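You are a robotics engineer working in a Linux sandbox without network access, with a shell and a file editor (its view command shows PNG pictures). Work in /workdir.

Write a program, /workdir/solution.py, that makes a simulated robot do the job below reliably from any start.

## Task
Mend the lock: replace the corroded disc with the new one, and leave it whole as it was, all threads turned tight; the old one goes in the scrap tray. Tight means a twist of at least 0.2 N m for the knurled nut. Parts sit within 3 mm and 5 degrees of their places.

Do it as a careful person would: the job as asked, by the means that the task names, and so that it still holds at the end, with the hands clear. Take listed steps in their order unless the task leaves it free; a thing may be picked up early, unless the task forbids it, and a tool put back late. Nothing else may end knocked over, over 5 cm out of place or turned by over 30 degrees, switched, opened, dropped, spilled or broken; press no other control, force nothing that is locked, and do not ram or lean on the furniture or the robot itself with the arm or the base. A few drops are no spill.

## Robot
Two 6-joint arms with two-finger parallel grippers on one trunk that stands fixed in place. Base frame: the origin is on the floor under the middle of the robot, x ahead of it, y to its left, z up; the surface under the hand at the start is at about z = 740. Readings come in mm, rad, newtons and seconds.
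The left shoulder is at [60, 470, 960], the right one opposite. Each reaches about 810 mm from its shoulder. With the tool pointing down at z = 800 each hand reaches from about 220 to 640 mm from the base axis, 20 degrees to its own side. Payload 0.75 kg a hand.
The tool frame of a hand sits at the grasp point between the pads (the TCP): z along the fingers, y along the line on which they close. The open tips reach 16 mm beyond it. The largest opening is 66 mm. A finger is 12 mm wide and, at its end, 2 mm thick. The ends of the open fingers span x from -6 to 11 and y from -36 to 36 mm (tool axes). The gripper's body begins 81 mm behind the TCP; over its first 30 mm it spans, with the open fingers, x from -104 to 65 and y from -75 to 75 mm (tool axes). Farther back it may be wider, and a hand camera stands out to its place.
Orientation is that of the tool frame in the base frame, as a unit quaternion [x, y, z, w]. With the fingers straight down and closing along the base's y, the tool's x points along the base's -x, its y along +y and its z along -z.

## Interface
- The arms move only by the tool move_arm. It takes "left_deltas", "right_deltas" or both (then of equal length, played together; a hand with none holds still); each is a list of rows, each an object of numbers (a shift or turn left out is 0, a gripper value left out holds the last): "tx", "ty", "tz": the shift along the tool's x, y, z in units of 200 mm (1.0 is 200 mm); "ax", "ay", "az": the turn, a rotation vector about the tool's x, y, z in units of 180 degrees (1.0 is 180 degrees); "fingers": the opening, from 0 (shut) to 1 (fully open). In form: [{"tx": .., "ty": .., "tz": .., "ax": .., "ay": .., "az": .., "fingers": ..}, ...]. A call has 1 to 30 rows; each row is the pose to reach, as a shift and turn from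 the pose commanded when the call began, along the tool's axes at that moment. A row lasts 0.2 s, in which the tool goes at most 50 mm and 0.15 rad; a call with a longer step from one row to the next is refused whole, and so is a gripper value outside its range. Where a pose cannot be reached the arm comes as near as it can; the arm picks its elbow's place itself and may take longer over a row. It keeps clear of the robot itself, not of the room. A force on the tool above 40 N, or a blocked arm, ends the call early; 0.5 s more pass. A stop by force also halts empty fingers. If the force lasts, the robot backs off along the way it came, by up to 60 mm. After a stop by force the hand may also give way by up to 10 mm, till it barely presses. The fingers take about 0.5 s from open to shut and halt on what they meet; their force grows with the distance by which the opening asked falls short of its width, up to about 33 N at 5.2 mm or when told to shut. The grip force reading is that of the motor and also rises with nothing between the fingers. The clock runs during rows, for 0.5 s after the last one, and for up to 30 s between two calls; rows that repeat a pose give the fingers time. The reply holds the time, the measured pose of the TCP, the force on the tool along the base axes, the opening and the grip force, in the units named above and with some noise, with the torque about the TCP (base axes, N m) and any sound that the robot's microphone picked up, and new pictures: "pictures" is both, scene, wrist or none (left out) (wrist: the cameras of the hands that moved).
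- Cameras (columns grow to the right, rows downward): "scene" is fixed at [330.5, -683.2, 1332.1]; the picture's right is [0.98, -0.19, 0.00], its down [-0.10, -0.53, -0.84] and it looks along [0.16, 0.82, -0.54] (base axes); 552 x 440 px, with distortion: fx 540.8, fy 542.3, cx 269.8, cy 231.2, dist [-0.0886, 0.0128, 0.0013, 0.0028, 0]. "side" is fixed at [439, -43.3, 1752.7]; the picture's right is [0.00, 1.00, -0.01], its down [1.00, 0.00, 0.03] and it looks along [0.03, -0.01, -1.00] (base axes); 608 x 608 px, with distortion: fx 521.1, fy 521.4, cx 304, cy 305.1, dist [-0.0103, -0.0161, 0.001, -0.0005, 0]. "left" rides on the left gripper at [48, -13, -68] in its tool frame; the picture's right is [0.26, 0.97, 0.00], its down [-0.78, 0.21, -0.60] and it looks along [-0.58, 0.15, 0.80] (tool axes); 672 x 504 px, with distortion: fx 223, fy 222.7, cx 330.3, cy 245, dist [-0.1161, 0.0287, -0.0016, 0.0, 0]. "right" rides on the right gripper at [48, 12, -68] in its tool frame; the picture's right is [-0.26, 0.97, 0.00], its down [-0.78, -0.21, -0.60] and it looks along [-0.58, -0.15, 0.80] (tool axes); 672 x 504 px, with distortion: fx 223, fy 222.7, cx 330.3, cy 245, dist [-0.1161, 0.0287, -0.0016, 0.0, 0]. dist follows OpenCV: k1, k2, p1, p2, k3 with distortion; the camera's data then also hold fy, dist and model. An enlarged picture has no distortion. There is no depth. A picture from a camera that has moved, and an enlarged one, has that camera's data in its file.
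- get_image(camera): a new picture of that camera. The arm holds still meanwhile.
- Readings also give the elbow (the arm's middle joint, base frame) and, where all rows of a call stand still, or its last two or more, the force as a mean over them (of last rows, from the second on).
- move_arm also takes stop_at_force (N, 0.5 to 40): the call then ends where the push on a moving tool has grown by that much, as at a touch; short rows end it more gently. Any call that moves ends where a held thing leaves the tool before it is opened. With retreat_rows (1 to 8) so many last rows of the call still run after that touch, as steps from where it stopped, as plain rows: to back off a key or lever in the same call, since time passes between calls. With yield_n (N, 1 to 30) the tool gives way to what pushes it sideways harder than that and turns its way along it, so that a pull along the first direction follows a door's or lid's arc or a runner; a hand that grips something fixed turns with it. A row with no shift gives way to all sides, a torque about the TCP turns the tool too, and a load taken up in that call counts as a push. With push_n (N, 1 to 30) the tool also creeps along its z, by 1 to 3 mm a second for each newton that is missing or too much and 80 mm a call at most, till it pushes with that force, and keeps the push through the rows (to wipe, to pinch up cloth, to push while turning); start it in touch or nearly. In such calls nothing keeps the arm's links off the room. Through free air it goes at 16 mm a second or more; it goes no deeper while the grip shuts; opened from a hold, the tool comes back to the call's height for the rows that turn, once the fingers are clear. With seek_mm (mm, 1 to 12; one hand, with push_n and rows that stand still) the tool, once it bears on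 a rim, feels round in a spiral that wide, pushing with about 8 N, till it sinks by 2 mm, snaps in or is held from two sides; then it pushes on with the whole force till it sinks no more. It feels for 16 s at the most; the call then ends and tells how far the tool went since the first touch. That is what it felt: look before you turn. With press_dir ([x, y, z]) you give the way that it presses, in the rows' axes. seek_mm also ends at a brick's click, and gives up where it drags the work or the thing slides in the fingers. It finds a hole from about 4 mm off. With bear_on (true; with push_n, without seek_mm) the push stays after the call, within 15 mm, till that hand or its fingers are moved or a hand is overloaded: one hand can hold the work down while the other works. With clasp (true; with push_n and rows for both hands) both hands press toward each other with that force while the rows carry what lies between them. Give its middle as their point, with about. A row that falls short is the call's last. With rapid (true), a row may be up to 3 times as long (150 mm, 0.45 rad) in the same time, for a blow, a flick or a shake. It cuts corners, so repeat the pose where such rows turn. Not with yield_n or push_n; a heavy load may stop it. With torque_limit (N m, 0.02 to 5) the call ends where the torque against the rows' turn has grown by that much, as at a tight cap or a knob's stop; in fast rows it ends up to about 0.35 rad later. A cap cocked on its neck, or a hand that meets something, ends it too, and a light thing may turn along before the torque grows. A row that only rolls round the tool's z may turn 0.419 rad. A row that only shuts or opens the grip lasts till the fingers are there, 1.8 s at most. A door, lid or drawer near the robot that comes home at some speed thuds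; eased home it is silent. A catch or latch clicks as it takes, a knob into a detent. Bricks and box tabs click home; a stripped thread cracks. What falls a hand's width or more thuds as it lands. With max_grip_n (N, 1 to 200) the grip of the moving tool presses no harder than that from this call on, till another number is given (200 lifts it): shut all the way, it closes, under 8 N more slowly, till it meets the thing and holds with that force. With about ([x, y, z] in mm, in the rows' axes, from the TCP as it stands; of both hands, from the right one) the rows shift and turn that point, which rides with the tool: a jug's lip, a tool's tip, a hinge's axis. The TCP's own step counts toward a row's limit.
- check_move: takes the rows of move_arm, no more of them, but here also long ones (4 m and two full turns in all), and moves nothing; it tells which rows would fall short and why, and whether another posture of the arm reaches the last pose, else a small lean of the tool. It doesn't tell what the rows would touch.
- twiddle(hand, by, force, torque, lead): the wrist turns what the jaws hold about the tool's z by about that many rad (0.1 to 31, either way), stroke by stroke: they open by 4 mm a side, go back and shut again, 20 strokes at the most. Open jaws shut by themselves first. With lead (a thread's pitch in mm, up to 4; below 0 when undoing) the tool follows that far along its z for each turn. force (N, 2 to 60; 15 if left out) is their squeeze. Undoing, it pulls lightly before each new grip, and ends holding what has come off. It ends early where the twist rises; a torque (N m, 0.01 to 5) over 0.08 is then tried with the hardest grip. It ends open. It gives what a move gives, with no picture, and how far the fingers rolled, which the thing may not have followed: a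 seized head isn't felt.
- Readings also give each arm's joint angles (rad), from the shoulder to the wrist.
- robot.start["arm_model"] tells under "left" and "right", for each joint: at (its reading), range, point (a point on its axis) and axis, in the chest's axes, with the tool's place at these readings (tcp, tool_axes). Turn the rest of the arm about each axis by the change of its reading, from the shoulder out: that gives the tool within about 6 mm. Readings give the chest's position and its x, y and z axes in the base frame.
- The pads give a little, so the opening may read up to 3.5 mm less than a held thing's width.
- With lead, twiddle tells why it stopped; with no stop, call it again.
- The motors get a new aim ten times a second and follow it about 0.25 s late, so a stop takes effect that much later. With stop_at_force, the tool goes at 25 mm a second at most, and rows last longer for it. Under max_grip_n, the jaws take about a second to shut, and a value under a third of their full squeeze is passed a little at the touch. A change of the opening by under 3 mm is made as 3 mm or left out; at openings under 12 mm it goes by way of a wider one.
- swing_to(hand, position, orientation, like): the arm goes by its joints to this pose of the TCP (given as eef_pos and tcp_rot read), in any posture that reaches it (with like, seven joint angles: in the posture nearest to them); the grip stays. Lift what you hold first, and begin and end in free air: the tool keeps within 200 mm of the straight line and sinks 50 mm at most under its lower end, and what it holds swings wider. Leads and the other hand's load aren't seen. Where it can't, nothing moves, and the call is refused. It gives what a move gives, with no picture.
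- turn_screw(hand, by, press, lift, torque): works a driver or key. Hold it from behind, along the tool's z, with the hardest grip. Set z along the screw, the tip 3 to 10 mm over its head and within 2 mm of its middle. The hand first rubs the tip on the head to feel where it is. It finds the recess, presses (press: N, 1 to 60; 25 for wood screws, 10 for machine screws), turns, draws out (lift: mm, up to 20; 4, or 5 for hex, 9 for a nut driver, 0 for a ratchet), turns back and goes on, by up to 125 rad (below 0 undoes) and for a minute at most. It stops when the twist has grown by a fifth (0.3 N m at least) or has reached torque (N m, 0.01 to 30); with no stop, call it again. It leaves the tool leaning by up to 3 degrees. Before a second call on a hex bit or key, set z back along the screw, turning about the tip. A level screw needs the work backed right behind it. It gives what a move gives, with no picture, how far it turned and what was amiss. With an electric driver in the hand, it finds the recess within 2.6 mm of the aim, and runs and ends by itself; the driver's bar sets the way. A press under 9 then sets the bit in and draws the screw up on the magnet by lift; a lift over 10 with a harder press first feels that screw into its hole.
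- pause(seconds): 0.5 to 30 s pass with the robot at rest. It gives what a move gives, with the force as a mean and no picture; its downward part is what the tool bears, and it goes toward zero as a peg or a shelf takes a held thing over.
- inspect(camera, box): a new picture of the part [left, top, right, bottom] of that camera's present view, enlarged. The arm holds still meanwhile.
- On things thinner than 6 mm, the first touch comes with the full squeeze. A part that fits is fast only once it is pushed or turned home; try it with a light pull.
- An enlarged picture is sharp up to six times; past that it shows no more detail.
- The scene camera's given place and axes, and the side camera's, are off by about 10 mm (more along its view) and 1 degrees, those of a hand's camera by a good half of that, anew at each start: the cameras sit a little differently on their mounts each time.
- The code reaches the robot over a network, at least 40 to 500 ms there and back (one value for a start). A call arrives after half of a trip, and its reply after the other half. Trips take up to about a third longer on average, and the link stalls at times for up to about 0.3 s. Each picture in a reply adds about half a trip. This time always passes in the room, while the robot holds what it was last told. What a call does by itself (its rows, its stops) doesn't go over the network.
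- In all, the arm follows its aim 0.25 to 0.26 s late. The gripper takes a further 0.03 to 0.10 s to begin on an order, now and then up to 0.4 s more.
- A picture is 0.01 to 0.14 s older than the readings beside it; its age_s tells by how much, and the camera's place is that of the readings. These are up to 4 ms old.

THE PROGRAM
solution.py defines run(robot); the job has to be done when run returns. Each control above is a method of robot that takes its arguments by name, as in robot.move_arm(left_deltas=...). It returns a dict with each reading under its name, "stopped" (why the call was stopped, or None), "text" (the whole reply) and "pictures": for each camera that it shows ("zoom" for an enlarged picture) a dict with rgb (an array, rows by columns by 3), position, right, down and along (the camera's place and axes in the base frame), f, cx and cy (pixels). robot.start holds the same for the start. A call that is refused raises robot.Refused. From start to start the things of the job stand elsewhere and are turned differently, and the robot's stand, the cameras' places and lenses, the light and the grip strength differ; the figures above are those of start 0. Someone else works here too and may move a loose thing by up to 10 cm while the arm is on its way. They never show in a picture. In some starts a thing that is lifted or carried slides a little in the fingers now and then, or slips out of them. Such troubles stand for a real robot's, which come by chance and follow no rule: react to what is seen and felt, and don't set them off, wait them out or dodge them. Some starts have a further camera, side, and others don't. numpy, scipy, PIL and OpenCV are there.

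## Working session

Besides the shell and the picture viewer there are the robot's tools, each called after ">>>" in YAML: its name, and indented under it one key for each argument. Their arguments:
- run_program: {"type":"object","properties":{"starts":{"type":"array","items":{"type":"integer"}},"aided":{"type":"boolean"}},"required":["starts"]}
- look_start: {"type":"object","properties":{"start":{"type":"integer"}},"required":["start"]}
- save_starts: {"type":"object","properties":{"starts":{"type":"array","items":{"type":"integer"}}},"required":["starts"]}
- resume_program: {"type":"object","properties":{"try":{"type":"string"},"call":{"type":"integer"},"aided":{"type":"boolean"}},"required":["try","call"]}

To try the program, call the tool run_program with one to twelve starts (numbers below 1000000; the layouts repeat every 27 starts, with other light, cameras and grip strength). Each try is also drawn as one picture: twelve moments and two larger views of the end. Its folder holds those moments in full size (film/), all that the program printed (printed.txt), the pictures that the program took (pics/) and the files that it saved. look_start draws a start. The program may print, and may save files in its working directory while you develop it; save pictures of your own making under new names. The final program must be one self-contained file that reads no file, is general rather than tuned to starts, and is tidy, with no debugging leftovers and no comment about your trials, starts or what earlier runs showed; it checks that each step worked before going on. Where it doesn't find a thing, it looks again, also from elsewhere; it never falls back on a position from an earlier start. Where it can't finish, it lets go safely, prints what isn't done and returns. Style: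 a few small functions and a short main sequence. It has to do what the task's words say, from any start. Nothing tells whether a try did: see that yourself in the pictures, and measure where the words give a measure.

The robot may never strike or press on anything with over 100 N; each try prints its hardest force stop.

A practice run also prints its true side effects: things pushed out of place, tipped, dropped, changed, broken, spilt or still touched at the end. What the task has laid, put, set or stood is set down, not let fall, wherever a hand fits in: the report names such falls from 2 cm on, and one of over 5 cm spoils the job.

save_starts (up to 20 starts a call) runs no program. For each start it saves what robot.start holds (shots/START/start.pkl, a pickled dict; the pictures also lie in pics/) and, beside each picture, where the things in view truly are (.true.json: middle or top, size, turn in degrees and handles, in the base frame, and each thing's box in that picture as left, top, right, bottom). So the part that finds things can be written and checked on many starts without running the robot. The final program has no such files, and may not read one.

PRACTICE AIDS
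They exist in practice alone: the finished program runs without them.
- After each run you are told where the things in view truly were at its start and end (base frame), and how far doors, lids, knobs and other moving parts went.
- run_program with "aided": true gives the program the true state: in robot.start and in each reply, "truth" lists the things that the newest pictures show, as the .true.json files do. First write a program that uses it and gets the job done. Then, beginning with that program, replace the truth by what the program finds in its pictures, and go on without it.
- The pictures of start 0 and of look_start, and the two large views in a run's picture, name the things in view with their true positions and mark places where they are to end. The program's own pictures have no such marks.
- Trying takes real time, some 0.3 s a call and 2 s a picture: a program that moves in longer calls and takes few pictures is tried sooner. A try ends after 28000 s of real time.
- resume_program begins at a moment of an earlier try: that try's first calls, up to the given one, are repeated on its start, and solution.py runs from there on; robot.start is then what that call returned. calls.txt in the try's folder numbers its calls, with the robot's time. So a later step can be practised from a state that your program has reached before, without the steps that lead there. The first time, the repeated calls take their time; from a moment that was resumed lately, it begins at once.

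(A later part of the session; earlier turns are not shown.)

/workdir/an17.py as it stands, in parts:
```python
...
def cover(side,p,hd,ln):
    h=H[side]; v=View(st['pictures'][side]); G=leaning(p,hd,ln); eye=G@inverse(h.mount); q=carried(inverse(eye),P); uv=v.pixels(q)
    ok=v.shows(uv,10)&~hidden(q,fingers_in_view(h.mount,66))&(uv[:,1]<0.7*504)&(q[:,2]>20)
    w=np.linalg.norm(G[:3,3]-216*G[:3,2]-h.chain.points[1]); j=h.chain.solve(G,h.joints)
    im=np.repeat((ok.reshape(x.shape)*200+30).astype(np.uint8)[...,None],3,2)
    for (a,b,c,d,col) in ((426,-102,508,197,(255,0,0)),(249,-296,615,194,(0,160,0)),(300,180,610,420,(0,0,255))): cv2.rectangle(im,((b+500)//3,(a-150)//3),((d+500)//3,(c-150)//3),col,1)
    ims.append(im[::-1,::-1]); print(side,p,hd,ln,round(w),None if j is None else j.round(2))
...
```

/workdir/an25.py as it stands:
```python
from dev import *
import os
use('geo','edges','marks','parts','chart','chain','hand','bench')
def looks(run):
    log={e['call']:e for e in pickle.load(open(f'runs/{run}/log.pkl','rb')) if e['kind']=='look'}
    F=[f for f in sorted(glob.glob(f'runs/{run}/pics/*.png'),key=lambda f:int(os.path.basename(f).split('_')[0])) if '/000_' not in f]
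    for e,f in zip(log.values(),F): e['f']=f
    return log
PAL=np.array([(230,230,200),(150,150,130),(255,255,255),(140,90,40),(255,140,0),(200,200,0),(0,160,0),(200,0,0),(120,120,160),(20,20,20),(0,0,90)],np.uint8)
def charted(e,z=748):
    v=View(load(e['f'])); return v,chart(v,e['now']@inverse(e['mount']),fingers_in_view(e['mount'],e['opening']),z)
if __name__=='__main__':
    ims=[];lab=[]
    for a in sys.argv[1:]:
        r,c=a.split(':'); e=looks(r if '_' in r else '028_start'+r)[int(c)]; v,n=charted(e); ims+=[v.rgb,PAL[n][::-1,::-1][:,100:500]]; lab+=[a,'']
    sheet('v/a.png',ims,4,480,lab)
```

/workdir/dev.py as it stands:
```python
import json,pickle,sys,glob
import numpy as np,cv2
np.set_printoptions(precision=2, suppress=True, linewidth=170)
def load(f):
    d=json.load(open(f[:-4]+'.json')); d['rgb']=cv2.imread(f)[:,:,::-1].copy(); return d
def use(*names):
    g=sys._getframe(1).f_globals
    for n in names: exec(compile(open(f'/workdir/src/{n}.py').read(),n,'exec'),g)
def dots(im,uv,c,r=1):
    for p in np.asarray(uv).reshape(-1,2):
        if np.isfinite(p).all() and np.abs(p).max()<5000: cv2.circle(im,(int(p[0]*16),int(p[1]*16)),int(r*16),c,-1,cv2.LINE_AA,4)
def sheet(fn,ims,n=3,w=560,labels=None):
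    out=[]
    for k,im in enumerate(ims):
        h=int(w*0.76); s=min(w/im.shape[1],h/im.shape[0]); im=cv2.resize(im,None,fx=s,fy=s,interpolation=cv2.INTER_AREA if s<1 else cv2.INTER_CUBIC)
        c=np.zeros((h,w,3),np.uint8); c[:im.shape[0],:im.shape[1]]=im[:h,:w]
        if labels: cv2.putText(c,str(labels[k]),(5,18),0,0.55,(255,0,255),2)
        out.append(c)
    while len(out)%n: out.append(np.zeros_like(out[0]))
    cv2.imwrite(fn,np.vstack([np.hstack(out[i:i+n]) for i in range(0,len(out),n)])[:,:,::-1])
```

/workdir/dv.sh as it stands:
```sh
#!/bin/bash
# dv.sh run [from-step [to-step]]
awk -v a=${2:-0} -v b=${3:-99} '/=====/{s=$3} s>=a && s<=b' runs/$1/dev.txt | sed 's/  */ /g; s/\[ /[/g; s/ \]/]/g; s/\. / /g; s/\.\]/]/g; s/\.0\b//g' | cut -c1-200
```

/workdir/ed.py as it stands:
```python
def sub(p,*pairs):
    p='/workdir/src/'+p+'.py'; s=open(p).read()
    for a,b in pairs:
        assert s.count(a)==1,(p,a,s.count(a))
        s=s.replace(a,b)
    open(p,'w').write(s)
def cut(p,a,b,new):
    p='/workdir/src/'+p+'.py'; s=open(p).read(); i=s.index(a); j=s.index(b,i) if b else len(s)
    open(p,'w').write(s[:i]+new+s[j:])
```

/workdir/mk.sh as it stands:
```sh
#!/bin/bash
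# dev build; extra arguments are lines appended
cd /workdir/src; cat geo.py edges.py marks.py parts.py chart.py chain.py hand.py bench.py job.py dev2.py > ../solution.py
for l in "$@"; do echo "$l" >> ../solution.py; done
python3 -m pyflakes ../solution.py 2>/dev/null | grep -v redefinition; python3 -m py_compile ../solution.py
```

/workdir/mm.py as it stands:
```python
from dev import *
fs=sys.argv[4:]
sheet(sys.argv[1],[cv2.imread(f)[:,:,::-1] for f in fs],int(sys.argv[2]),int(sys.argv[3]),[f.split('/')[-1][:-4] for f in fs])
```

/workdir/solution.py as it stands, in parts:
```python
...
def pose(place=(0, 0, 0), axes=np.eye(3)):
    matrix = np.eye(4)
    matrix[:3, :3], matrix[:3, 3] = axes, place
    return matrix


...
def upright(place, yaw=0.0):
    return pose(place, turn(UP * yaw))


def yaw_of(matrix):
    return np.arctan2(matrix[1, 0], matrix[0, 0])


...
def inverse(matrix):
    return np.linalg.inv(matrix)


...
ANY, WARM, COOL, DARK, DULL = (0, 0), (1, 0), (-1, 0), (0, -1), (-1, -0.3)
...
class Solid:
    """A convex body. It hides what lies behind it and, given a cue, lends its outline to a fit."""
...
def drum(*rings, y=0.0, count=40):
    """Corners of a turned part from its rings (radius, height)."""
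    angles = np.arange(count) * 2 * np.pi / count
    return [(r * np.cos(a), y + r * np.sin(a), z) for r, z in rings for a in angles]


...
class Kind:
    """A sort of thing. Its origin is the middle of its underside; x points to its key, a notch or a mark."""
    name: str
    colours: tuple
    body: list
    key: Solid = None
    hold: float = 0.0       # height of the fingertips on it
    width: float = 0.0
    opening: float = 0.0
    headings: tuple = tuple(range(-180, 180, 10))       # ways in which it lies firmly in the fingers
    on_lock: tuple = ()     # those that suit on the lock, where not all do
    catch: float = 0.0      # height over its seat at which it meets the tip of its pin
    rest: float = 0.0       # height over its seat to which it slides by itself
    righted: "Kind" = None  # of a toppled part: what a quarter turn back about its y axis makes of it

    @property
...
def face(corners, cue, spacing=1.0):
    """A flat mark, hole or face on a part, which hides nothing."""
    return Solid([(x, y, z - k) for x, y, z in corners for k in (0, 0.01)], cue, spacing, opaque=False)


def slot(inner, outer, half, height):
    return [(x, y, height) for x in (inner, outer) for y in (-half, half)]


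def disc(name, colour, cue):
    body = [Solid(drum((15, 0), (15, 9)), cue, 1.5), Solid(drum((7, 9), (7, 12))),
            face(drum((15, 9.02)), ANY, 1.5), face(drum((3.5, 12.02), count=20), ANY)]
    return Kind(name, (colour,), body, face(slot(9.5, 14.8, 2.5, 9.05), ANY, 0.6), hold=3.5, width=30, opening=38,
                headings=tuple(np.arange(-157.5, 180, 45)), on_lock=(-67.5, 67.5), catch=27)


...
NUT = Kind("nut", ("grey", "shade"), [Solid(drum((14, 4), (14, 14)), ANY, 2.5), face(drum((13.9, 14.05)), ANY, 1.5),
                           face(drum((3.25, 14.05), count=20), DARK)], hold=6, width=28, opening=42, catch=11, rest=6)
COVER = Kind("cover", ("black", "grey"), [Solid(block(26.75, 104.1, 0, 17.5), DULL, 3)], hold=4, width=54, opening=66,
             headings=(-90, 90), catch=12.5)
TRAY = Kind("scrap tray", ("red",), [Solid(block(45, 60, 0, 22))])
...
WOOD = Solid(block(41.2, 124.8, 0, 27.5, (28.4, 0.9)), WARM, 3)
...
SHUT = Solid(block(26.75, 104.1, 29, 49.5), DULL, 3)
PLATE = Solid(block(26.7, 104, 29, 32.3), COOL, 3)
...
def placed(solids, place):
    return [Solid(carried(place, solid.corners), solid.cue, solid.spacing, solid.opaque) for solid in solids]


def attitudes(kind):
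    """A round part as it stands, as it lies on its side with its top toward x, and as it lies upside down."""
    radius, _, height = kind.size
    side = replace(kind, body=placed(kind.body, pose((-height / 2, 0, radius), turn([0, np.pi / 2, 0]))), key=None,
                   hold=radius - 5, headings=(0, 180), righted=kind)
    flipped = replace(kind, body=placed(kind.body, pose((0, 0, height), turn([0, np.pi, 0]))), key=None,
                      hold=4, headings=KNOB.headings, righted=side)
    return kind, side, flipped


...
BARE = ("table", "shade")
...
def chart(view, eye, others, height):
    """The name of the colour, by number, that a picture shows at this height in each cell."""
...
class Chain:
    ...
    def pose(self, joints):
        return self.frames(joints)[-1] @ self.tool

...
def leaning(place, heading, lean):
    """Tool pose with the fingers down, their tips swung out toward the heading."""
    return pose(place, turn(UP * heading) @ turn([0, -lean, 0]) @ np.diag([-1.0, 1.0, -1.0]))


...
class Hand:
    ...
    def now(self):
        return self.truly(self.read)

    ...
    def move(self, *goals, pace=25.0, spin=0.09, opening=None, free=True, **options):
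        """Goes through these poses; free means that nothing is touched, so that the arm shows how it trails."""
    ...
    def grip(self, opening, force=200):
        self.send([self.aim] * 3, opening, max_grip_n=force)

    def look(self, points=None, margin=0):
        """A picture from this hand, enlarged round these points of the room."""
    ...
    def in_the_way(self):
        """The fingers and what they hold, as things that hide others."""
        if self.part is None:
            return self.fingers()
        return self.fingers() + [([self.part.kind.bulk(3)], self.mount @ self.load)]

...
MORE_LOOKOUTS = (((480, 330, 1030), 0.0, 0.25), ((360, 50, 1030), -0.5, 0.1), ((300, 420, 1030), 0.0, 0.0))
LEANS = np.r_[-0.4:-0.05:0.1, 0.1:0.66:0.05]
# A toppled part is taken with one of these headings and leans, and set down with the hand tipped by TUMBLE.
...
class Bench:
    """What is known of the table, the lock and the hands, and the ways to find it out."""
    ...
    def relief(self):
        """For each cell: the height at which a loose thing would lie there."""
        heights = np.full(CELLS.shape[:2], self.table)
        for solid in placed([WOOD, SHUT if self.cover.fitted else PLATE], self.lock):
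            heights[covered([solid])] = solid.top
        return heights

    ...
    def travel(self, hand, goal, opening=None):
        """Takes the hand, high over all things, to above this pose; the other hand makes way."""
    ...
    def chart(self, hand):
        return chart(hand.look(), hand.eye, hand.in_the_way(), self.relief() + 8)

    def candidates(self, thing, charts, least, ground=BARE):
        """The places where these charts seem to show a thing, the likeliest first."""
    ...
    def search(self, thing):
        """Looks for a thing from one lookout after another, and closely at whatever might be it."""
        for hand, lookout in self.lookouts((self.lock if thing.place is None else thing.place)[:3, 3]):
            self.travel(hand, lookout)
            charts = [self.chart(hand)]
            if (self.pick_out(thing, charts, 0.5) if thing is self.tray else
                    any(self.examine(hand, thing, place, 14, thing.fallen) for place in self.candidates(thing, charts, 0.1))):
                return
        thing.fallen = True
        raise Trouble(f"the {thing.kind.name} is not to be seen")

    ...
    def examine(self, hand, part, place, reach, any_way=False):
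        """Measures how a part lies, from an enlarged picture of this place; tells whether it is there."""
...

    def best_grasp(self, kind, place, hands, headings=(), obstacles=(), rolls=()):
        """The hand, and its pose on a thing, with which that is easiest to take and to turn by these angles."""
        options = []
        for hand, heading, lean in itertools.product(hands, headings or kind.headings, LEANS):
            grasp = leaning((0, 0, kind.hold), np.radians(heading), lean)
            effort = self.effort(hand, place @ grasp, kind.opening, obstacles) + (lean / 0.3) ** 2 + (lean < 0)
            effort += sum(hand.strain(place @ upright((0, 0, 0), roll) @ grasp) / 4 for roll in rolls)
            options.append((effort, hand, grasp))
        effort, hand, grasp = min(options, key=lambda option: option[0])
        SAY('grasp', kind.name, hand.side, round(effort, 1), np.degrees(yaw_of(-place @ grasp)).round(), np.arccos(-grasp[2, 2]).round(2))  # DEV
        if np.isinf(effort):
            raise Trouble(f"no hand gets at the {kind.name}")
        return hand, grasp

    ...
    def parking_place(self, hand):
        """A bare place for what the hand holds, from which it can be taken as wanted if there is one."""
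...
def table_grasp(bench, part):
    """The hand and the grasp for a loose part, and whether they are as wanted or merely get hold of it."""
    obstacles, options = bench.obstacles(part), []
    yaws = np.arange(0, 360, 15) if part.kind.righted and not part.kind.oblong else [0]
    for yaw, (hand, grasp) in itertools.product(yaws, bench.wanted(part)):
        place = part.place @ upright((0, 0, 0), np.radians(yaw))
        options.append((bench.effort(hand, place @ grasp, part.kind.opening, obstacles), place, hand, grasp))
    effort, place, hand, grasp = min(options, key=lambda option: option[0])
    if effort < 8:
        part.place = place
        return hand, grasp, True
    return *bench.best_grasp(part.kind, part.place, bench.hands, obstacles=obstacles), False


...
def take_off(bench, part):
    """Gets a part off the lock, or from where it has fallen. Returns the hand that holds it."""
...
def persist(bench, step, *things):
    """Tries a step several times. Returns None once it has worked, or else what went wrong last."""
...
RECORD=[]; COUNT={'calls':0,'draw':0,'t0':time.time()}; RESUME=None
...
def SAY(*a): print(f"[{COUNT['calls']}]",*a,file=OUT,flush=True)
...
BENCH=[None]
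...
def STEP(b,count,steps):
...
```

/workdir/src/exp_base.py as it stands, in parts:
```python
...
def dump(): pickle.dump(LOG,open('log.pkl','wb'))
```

```bash
cd /workdir; for r in runs/030_*; do echo -n "${r: -3}: "; grep -E "load nut" $r/dev.txt | sed 's/^\[\([0-9]*\)\].* w /\1:/' | tr '\n' ' '; echo; done; ./dv.sh 030_start227 5 5 | grep -E "stroke|trial|off seat|set down|load" | tail -12 | cut -c1-170
```

```text
220: 183:25.8 186:25.8 369:26.2 376:26.2 381:26.2 385:26.2 390:26.0 
221: 177:25.1 180:25.1 
222: 211:25.1 214:25.1 368:25.1 375:25.1 382:25.1 
223: 178:25.2 181:25.2 395:25.0 402:25.0 408:25.0 
224: 179:25.9 182:25.7 386:26.5 393:26.1 399:25.9 
225: 176:25.5 179:25.5 391:24.8 414:25.2 421:25.2 427:24.8 
226: 179:25.0 182:25.0 372:25.0 379:25.0 386:25.0 
227: 174:26.3 177:26.3 358:26.3 365:25.9 371:25.2 
228: 180:25.9 183:25.9 367:25.7 374:25.7 379:25.1 383:25.1 389:25.1 
229: 184:24.9 187:24.9 394:24.9 401:24.9 405:24.9 409:24.9 415:24.9 419:24.9 425:24.9 
230: 183:26.0 186:26.0 386:25.1 393:25.1 399:25.1 403:25.1 409:25.1 
231: 176:25.7 179:25.7 202:26.7 228:24.8 253:25.1 454:25.1 461:25.1 465:25.1 469:25.1 473:25.1 477:24.8 481:24.8 485:24.8 489:24.8 493:24.8 497:24.8 501:24.8 507:25.1 
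[140] stroke 3.8 [-0.2 0.4 -0.2] [0.4 -4.4 -3.2] 25.2 -0.08 T[467 -52 801] z794 y-173 t0
[144] stroke 4.2 [0.3 -0.8 -0.6] [0.5 -4.7 -3.5] 25.2 -0.04 T[467 -52 801] z794 y-38 t0
[148] stroke 4.5 [0.2 0.4 -0.3] [0.6 -4.6 -3.6] 25.2 -0.03 T[467 -51 801] z794 y97 t0
[152] stroke 4.9 [0.2 -0.5 0.6] [0.8 -4.8 -3.3] 25.2 -0.07 T[467 -51 802] z795 y-128 t0
[156] stroke 5.3 [-0.3 0.5 -0.3] [0.6 -4.5 -3.5] 25.2 -0.03 T[467 -51 802] z795 y7 t0
[160] stroke 5.7 [0.1 -0.2 -0.2] [0.7 -4.6 -3.6] 25.2 -0.1 T[467 -52 803] z796 y142 t0
[164] stroke 6 [0.2 -0 0.4] [0.8 -4.6 -3.4] 25.2 -0.05 T[467 -51 803] z796 y-83 t0
[174] load nut 0.94 1 [-0.8 -0.9 2] [0.2 0.4 0] w 26.3
[174] off seat [-0.6 -0.4 8.4] [0.4 0.3 -0] [4.2 4.1 -1.6] T[467 -51 805] z798 y81 t0
[175] trial lift [0.3 -0.2 11.4] [-0.4 -1 -3.4]
[177] load nut 0.92 1 [-0 -0.1 0] [-0.2 0.1 0] w 26.3
[182] set down nut [-1.1 -1.9 2.6] [-1.4 0.1 7.6]
```

```bash
cd /workdir; python3 an25.py 030_start227:388 030_start227:396 030_start227:384 030_start227:399
```

```text
(no output)
```

View /workdir/v/a.png

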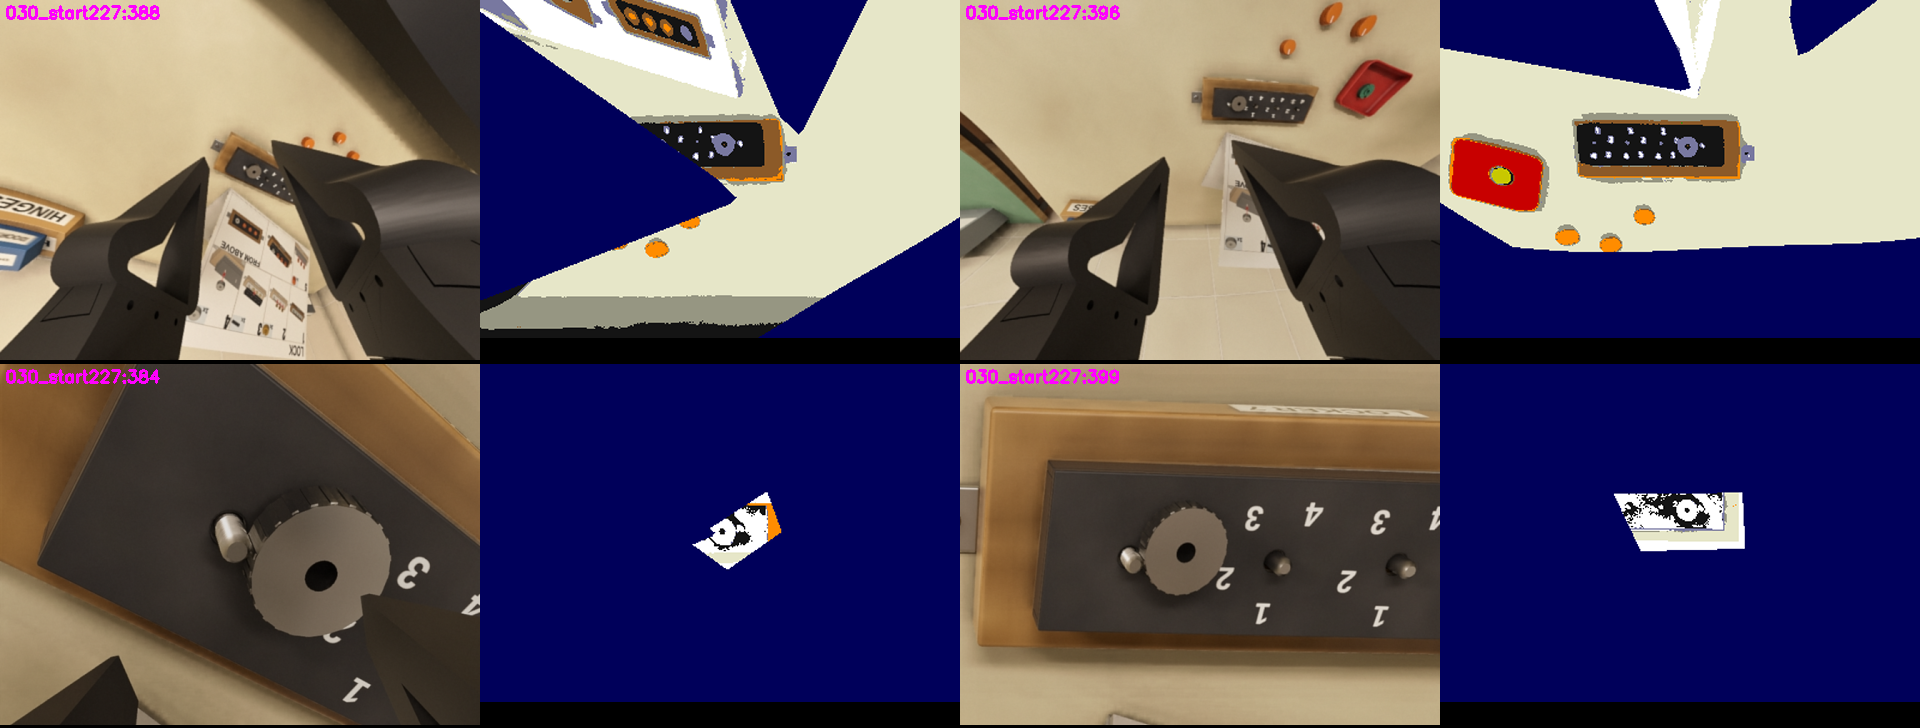

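```bash
cd /workdir; ./dv.sh 030_start231 5 5 | grep -v -E "sight|stroke" | cut -c1-150 | tail -42; ./dv.sh 030_start231 8 9 | grep -v -E "sight|stroke" | cut -c1-150 | head -30
```

```text
[89] ===== 5 take off the nut t 133 real 164
[89] grasp nut right 1.3 51 0.25
[98] examine nut up 0.84 [-1 -0.7 1.4] [0.1 0.1 0] at [467.1 -53.6 790.8] 0.6 T[467 -52 797] z790 y-90 t0
[101] landed [0.2 -0.4 -0.8]
[176] load nut 0.86 1 [-0.1 -1.5 0.5] [-0.3 0.4 0] w 25.7
[176] off seat [-0.5 -0.3 7.2] [0 0.4 0.2] [0.9 0.4 -1] T[467 -51 803] z796 y79 t1
[177] trial lift [0.3 -0.5 9.8] [0 0.3 -3.7]
[179] load nut 0.98 1 [-0 -0.2 0] [-0.5 -0.2 0] w 25.7
[179] park nut 2.1 (array([316 , -240 , 739.4]), np.float64(61))
[183] !! right t 383.6 [314 -238.1 817] F [0 -0.6 1.8] w 0 stopped in row 5 (right hand): the held thing left the tool; the commanded pose is now the 
[183] TROUBLE the right arm was stopped: stopped in row 5 (right hand): the held thing left the tool; the commanded pose is now the measured one
[189] candidate nut 0.89 [344 -260] was [314.6 -239.8]
[190] examine nut flip 0.73 [1.8 1.3 6.1] [-0.1 0 -0] at [345.8 -258.7 745.5] 60.8 
[194] examine nut flip 0.88 [2.3 0.5 0.2] [-0.2 0 0] at [348.1 -258.1 745.7] 30.8 
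[196] examine nut flip 0.77 [0.4 -0.5 -0.4] [0.3 0.3 0] at [348.5 -258.7 745.2] 30.8 
[198] landed [0.6 -0.5 2.9]
[202] load nut 0.77 1 [-0.2 -0.2 2.3] [0.1 0.7 -0] w 26.7
[202] park nut 2.7 (array([340 , -252 , 739.4]), np.float64(-39))
[208] set down nut [1.2 1.5 4.7] [-3.8 -4.8 14]
[215] candidate nut 0.52 [336 -244] was [341.2 -250.5]
[216] examine nut side 0.76 [-4.1 1.8 -6.4] [-0.1 -0.1 0.4] at [331.9 -242.2 733.1] -38.8 T[334 -243 753] z735 y-129 t90
[220] examine nut side 0.7 [-0.4 2.5 0.5] [2.1 2.6 0.3] at [331.4 -239.7 733.5] -38.5 T[334 -243 753] z735 y-129 t90
[222] examine nut side 0.62 [0.1 -1.7 6.8] [1.9 2.2 -0.5] at [331.6 -241.4 740.3] -39 T[334 -243 753] z735 y-129 t90
[224] landed [1.9 -0.2 -0.1]
[228] load nut 0.56 1 [-1.2 -3.1 0.1] [0.8 1 -0.3] w 24.8
[228] park nut 3.3 (array([364 , -144 , 739.4]), np.float64(-19))
[233] set down nut [0.9 2.2 6.2] [-2 -3.8 6.2]
[240] candidate nut 0.92 [352 -136] was [364.9 -141.8]
[241] examine nut up 0.84 [-0.6 0.4 3.3] [-0.1 -1 -0] at [351.4 -135.6 742.7] -19.6 T[354 -134 747] z740 y-176 t0
[245] examine nut up 0.93 [3.5 -3.1 -2] [-0.2 0.6 0] at [354.8 -138.7 740.8] -19.6 T[354 -134 747] z740 y-176 t0
[247] examine nut up 0.92 [0.1 0.2 0.4] [-0.2 0.4 -0] at [355 -138.5 741.1] -19.6 T[354 -134 747] z740 y-176 t0
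[249] landed [0 -1.1 -1.1]
[253] load nut 0.87 1 [-0.1 0 0.2] [-0.4 0.2 0] w 25.1
[253] park nut 2.1 (array([316 , -240 , 739.4]), np.float64(61))
[258] set down nut [-0.7 0.1 4] [-0.4 -1.5 8.8]
[291] ===== 8 lay the corroded disc in the tray t None real 677
[291] grasp corroded disc left 0.6 -67 0.2
[297] examine corroded disc up 0.91 [0.1 0.2 0.5] [0.3 -0.7 0.3] at [467.2 47.3 772.9] 0.9 T[467 49 779] z773 y-90 t0
[299] landed [0.5 1 0.1]
[303] load corroded disc 0.86 0.68 [0.3 -0.3 -0.1] [0.2 -0.4 -0.4] w 26.7
[306] candidate scrap tray 0.91 [442 268] was [440 272]
[309] set down corroded disc [-1.3 0.7 0.4] [-2 0.8 5.9]
[314] candidate corroded disc 0.86 [440 268] was [440.7 268.7]
[314] ===== 9 put on the new disc t None real 723
[314] grasp new disc left 0.6 -67 0.2
[314] grasp new disc right 1.2 68 0.25
[320] examine new disc up 0.93 [-2.7 0.3 1.3] [0.7 -0.1 105.2] at [543.3 -139.7 740.7] 105.2 T[545 -141 746] z740 y14 t0
[320] grasp new disc right 1.1 38 0.2
[325] examine new disc up 0.94 [0.9 -1.7 0.1] [0.2 0.5 -0.4] at [544.2 -141.5 740.8] 104.8 T[545 -141 746] z740 y14 t0
[327] examine new disc up 0.89 [0.2 -0.4 0.3] [0.2 0.7 0] at [544.4 -141.9 741.1] 104.9 T[545 -141 746] z740 y14 t0
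[328] landed [-1.7 -2.4 -1.8]
[330] !! right t 643 [543.5 -143.5 769.4] F [-0.2 -0.8 -2.7] w 0 stopped in row 8 (right hand): the held thing left the tool; the commanded pose is no
[330] TROUBLE the right arm was stopped: stopped in row 8 (right hand): the held thing left the tool; the commanded pose is now the measured one
[336] candidate new disc 0.48 [542 -142] was [545 -142.3]
[337] examine new disc up 0.92 [0.1 4.5 -1.2] [0.3 0.1 -0.3] at [542.1 -137.5 738.2] 104.5 T[545 -140 746] z740 y14 t0
[337] grasp new disc right 1.7 -8 0.25
[341] examine new disc up 0.95 [3.5 -6.1 2.4] [-0.2 0.2 -1.2] at [545.6 -143.6 740.7] 103.3 T[545 -140 746] z740 y14 t0
[343] examine new disc up 0.94 [-0.1 -0.1 0.7] [-0.2 0.5 0.2] at [545.5 -143.7 741.4] 103.6 T[545 -140 746] z740 y14 t0
[344] landed [-0.4 -1.2 0.2]
[348] load new disc 0.87 0.71 [0.6 -0.1 0.2] [-0.3 0.8 -0.3] w 26.7
[348] park new disc 15.2 (array([376 , 0 , 739.4]), np.float64(101))
[354] set down new disc [-0.3 -0.7 1.5] [-2.6 -4 5.1]
[361] candidate new disc 0.5 [370 0] was [375.7 -0.7]
[362] examine new disc up 0.91 [-0.6 4 -1.7] [-0.1 0.4 1.2] at [369.4 4 737.7] 101.7 T[373 6 746] z740 y11 t0
[368] examine new disc up 0.96 [-2.2 0.1 -0.9] [0.7 -0.1 -0.3] at [367.2 4.1 736.8] 101.4 T[373 6 746] z740 y11 t0
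```

```bash
cd /workdir; python3 mm.py v/a.png 4 480 $(for c in 0190 0194 0196 0202 0216 0220 0222 0228; do ls runs/030_start231/d${c}_*.jpg | tail -1; done)
```

```text
(no output)
```

View /workdir/v/a.png

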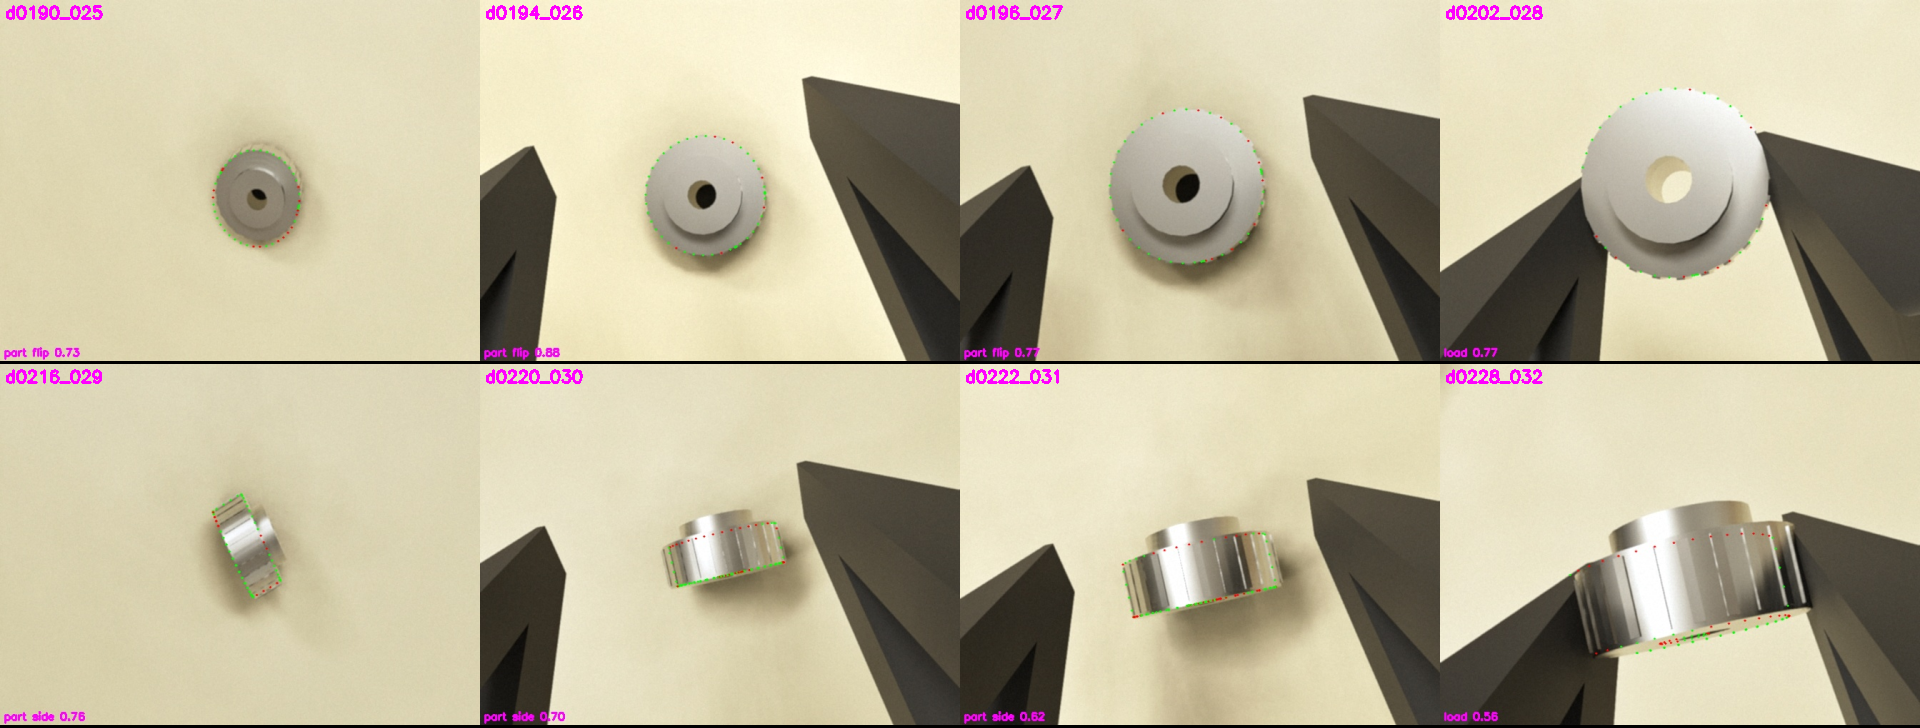

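```bash
cd /workdir; python3 - <<'E'
from ed import *
sub('parts',
("    key: Solid = None\n","    key: Solid = None\n    under: tuple = ()       # what shows only when it has toppled\n"),
("""    return Kind(name, (colour,), body, face(slot(9.5, 14.8, 2.5, 9.05), ANY, 0.6), hold=3.5, width=30, opening=38,
""","""    under = (face(drum((15, -0.02)), ANY, 1.5), face(drum((3.5, -0.02), count=20), ANY))
    return Kind(name, (colour,), body, face(slot(9.5, 14.8, 2.5, 9.05), ANY, 0.6), under, hold=3.5, width=30, opening=38,
"""),
("""face(drum((3.25, 14.05), count=20), DARK)], hold=6,""","""face(drum((3.25, 14.05), count=20), DARK)],
           under=(Solid(drum((8.9, 0), (8.9, 4)), ANY, 1.5), face(drum((13.9, 3.95)), ANY, 1.5),
                  face(drum((3.25, -0.05), count=20), ANY)), hold=6,"""),
("""    side = replace(kind, body=placed(kind.body, pose(""","""    whole = [*kind.body, *kind.under]
    side = replace(kind, body=placed(whole, pose("""),
("flipped = replace(kind, body=placed(kind.body, pose(","flipped = replace(kind, body=placed(whole, pose("),
)
sub('bench',
("LEANS = np.r_[-0.4:-0.05:0.1, 0.1:0.66:0.05]","LEANS = np.r_[-0.4:-0.05:0.1, 0.1:0.81:0.05]"),
("""        return chart(hand.look(), hand.eye, hand.in_the_way(), self.relief() + 8)
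""","""        view, lock = hand.look(), [WOOD, SHUT if self.cover.fitted else PLATE]
        return chart(view, hand.eye, hand.in_the_way() + [(lock, inverse(hand.eye) @ self.lock)], self.relief() + 8)
"""),
("""any(self.examine(hand, thing, place, 14, thing.fallen) for place in self.candidates(thing, charts, 0.1))):""",
 """any(self.examine(hand, thing, place, 14, thing.fallen)
                        for place in self.candidates(thing, charts, 0.1, BARE + ("black", "wood")))):"""),
("""    def best_grasp(self, kind, place, hands, headings=(), obstacles=(), rolls=()):
        \"\"\"The hand, and its pose on a thing, with which that is easiest to take and to turn by these angles.\"\"\"
        options = []
        for hand, heading, lean in itertools.product(hands, headings or kind.headings, LEANS):
            grasp = leaning((0, 0, kind.hold), np.radians(heading), lean)
            effort = self.effort(hand, place @ grasp, kind.opening, obstacles) + (lean / 0.3) ** 2 + (lean < 0)
""","""    def best_grasp(self, kind, place, hands, headings=(), obstacles=(), rolls=()):
        \"\"\"The hand, and its pose on a thing, with which that is easiest to take and to turn by these angles.\"\"\"
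        options = []
        for hand, heading, lean in itertools.product(hands, headings or kind.headings, LEANS):
            grasp = leaning((0, 0, kind.hold), np.radians(heading), lean)
            effort = self.effort(hand, place @ grasp, kind.opening, obstacles) + (lean / 0.3) ** 2 + (lean < 0)
            effort += 4 * (heading not in kind.headings)
"""))
sub('job',("""    return *bench.best_grasp(part.kind, part.place, bench.hands, obstacles=obstacles), False
""","""    headings = part.kind.headings + tuple(range(-180, 180, 6)) * (not part.kind.oblong)
    return *bench.best_grasp(part.kind, part.place, bench.hands, headings, obstacles), False
"""))
E
cat > src/x1.py <<'E'
def dropper(b,part,k):
    hand=take_off(b,part); rng=np.random.default_rng(int(abs(b.lock[0,3])*1000)+k)
    P=b.parking_place(hand); b.travel(hand,P@inverse(hand.load))
    hand.move(leaning(hand.now[:3,3],yaw_of(-hand.now),rng.uniform(0.3,0.85)))
    part.place=upright((*hand.now[:2,3],b.table)); part.fallen=True; hand.part=None
    SAY('DROP',part.kind.name,hand.now[:3,3]); hand.grip(66); hand.robot.pause(seconds=2)
def _run(robot):
    b=Bench(robot); BENCH[0]=b; persist(b,Bench.wake); persist(b,Bench.survey)
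    for part in (b.new_disc,b.knobs[0],b.nut):
        SAY('=====',{'new disc':1,'knob':2,'nut':3}[part.kind.name],'t',robot.last.get('time'))
        for k in range(3):
            if persist(b,dropper,part,k): break
        else: SAY('RESULT',persist(b,set_aside,part))
        pickle.dump(RECORD,open('log.pkl','wb'))
E
./mk.sh "$(cat src/x1.py)"; python3 - <<'E'
import pickle
L=pickle.load(open('/workdir/runs/030_start231/log.pkl','rb'))
for e in L:
    if e['call'] in (190,194): print([ {k:v for k,v in t.items() if k!='box'} for t in e['truth'] if 'nut' in t['name']])
E
cat > an35.py <<'E'
import pickle,time,sys,os,json,glob
src=open('solution.py').read(); os.chdir('/tmp'); exec(compile(src,'solution','exec'))
class R: start=pickle.load(open('/workdir/runs/030_start221/start.pkl','rb')); last=start; Refused=KeyError
RESUME=('030_start221',9); b=Bench(R); STEP(b,9,[('x',)]*20)
p=b.new_disc
for xy in [(548,16),(553,17),(545,20),(556,12),(550,17)]:
  for yaw in (0,0.3):
    p.place=upright((*xy,740),yaw); t=time.time()
    try: h,g,w=table_grasp(b,p); print(xy,yaw,open('dev.txt').read().split('\n')[-2],round(time.time()-t,1))
    except Trouble as e: print(xy,yaw,e)
E
python3 an35.py
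```

```text
[]
[]
(548, 16) 0 [249] grasp new disc left 13.9 -22.0 0.45 0.1
(548, 16) 0.3 [249] grasp new disc left 18.7 -95.0 0.75 0.1
(553, 17) 0 [249] grasp new disc left 14.8 -36.0 0.5 0.1
(553, 17) 0.3 [249] grasp new disc left 12.6 -50.0 0.45 0.1
(545, 20) 0 [249] grasp new disc left 16.4 -48.0 0.4 0.1
(545, 20) 0.3 [249] grasp new disc left 12.5 -50.0 0.4 0.1
(556, 12) 0 [249] grasp new disc left 11.2 -68.0 0.6 0.1
(556, 12) 0.3 [249] grasp new disc left 11.2 -50.0 0.5 0.1
(550, 17) 0 [249] grasp new disc left 11.7 -22.0 0.5 0.1
(550, 17) 0.3 [249] grasp new disc left 16.9 -85.0 0.7 0.1
```

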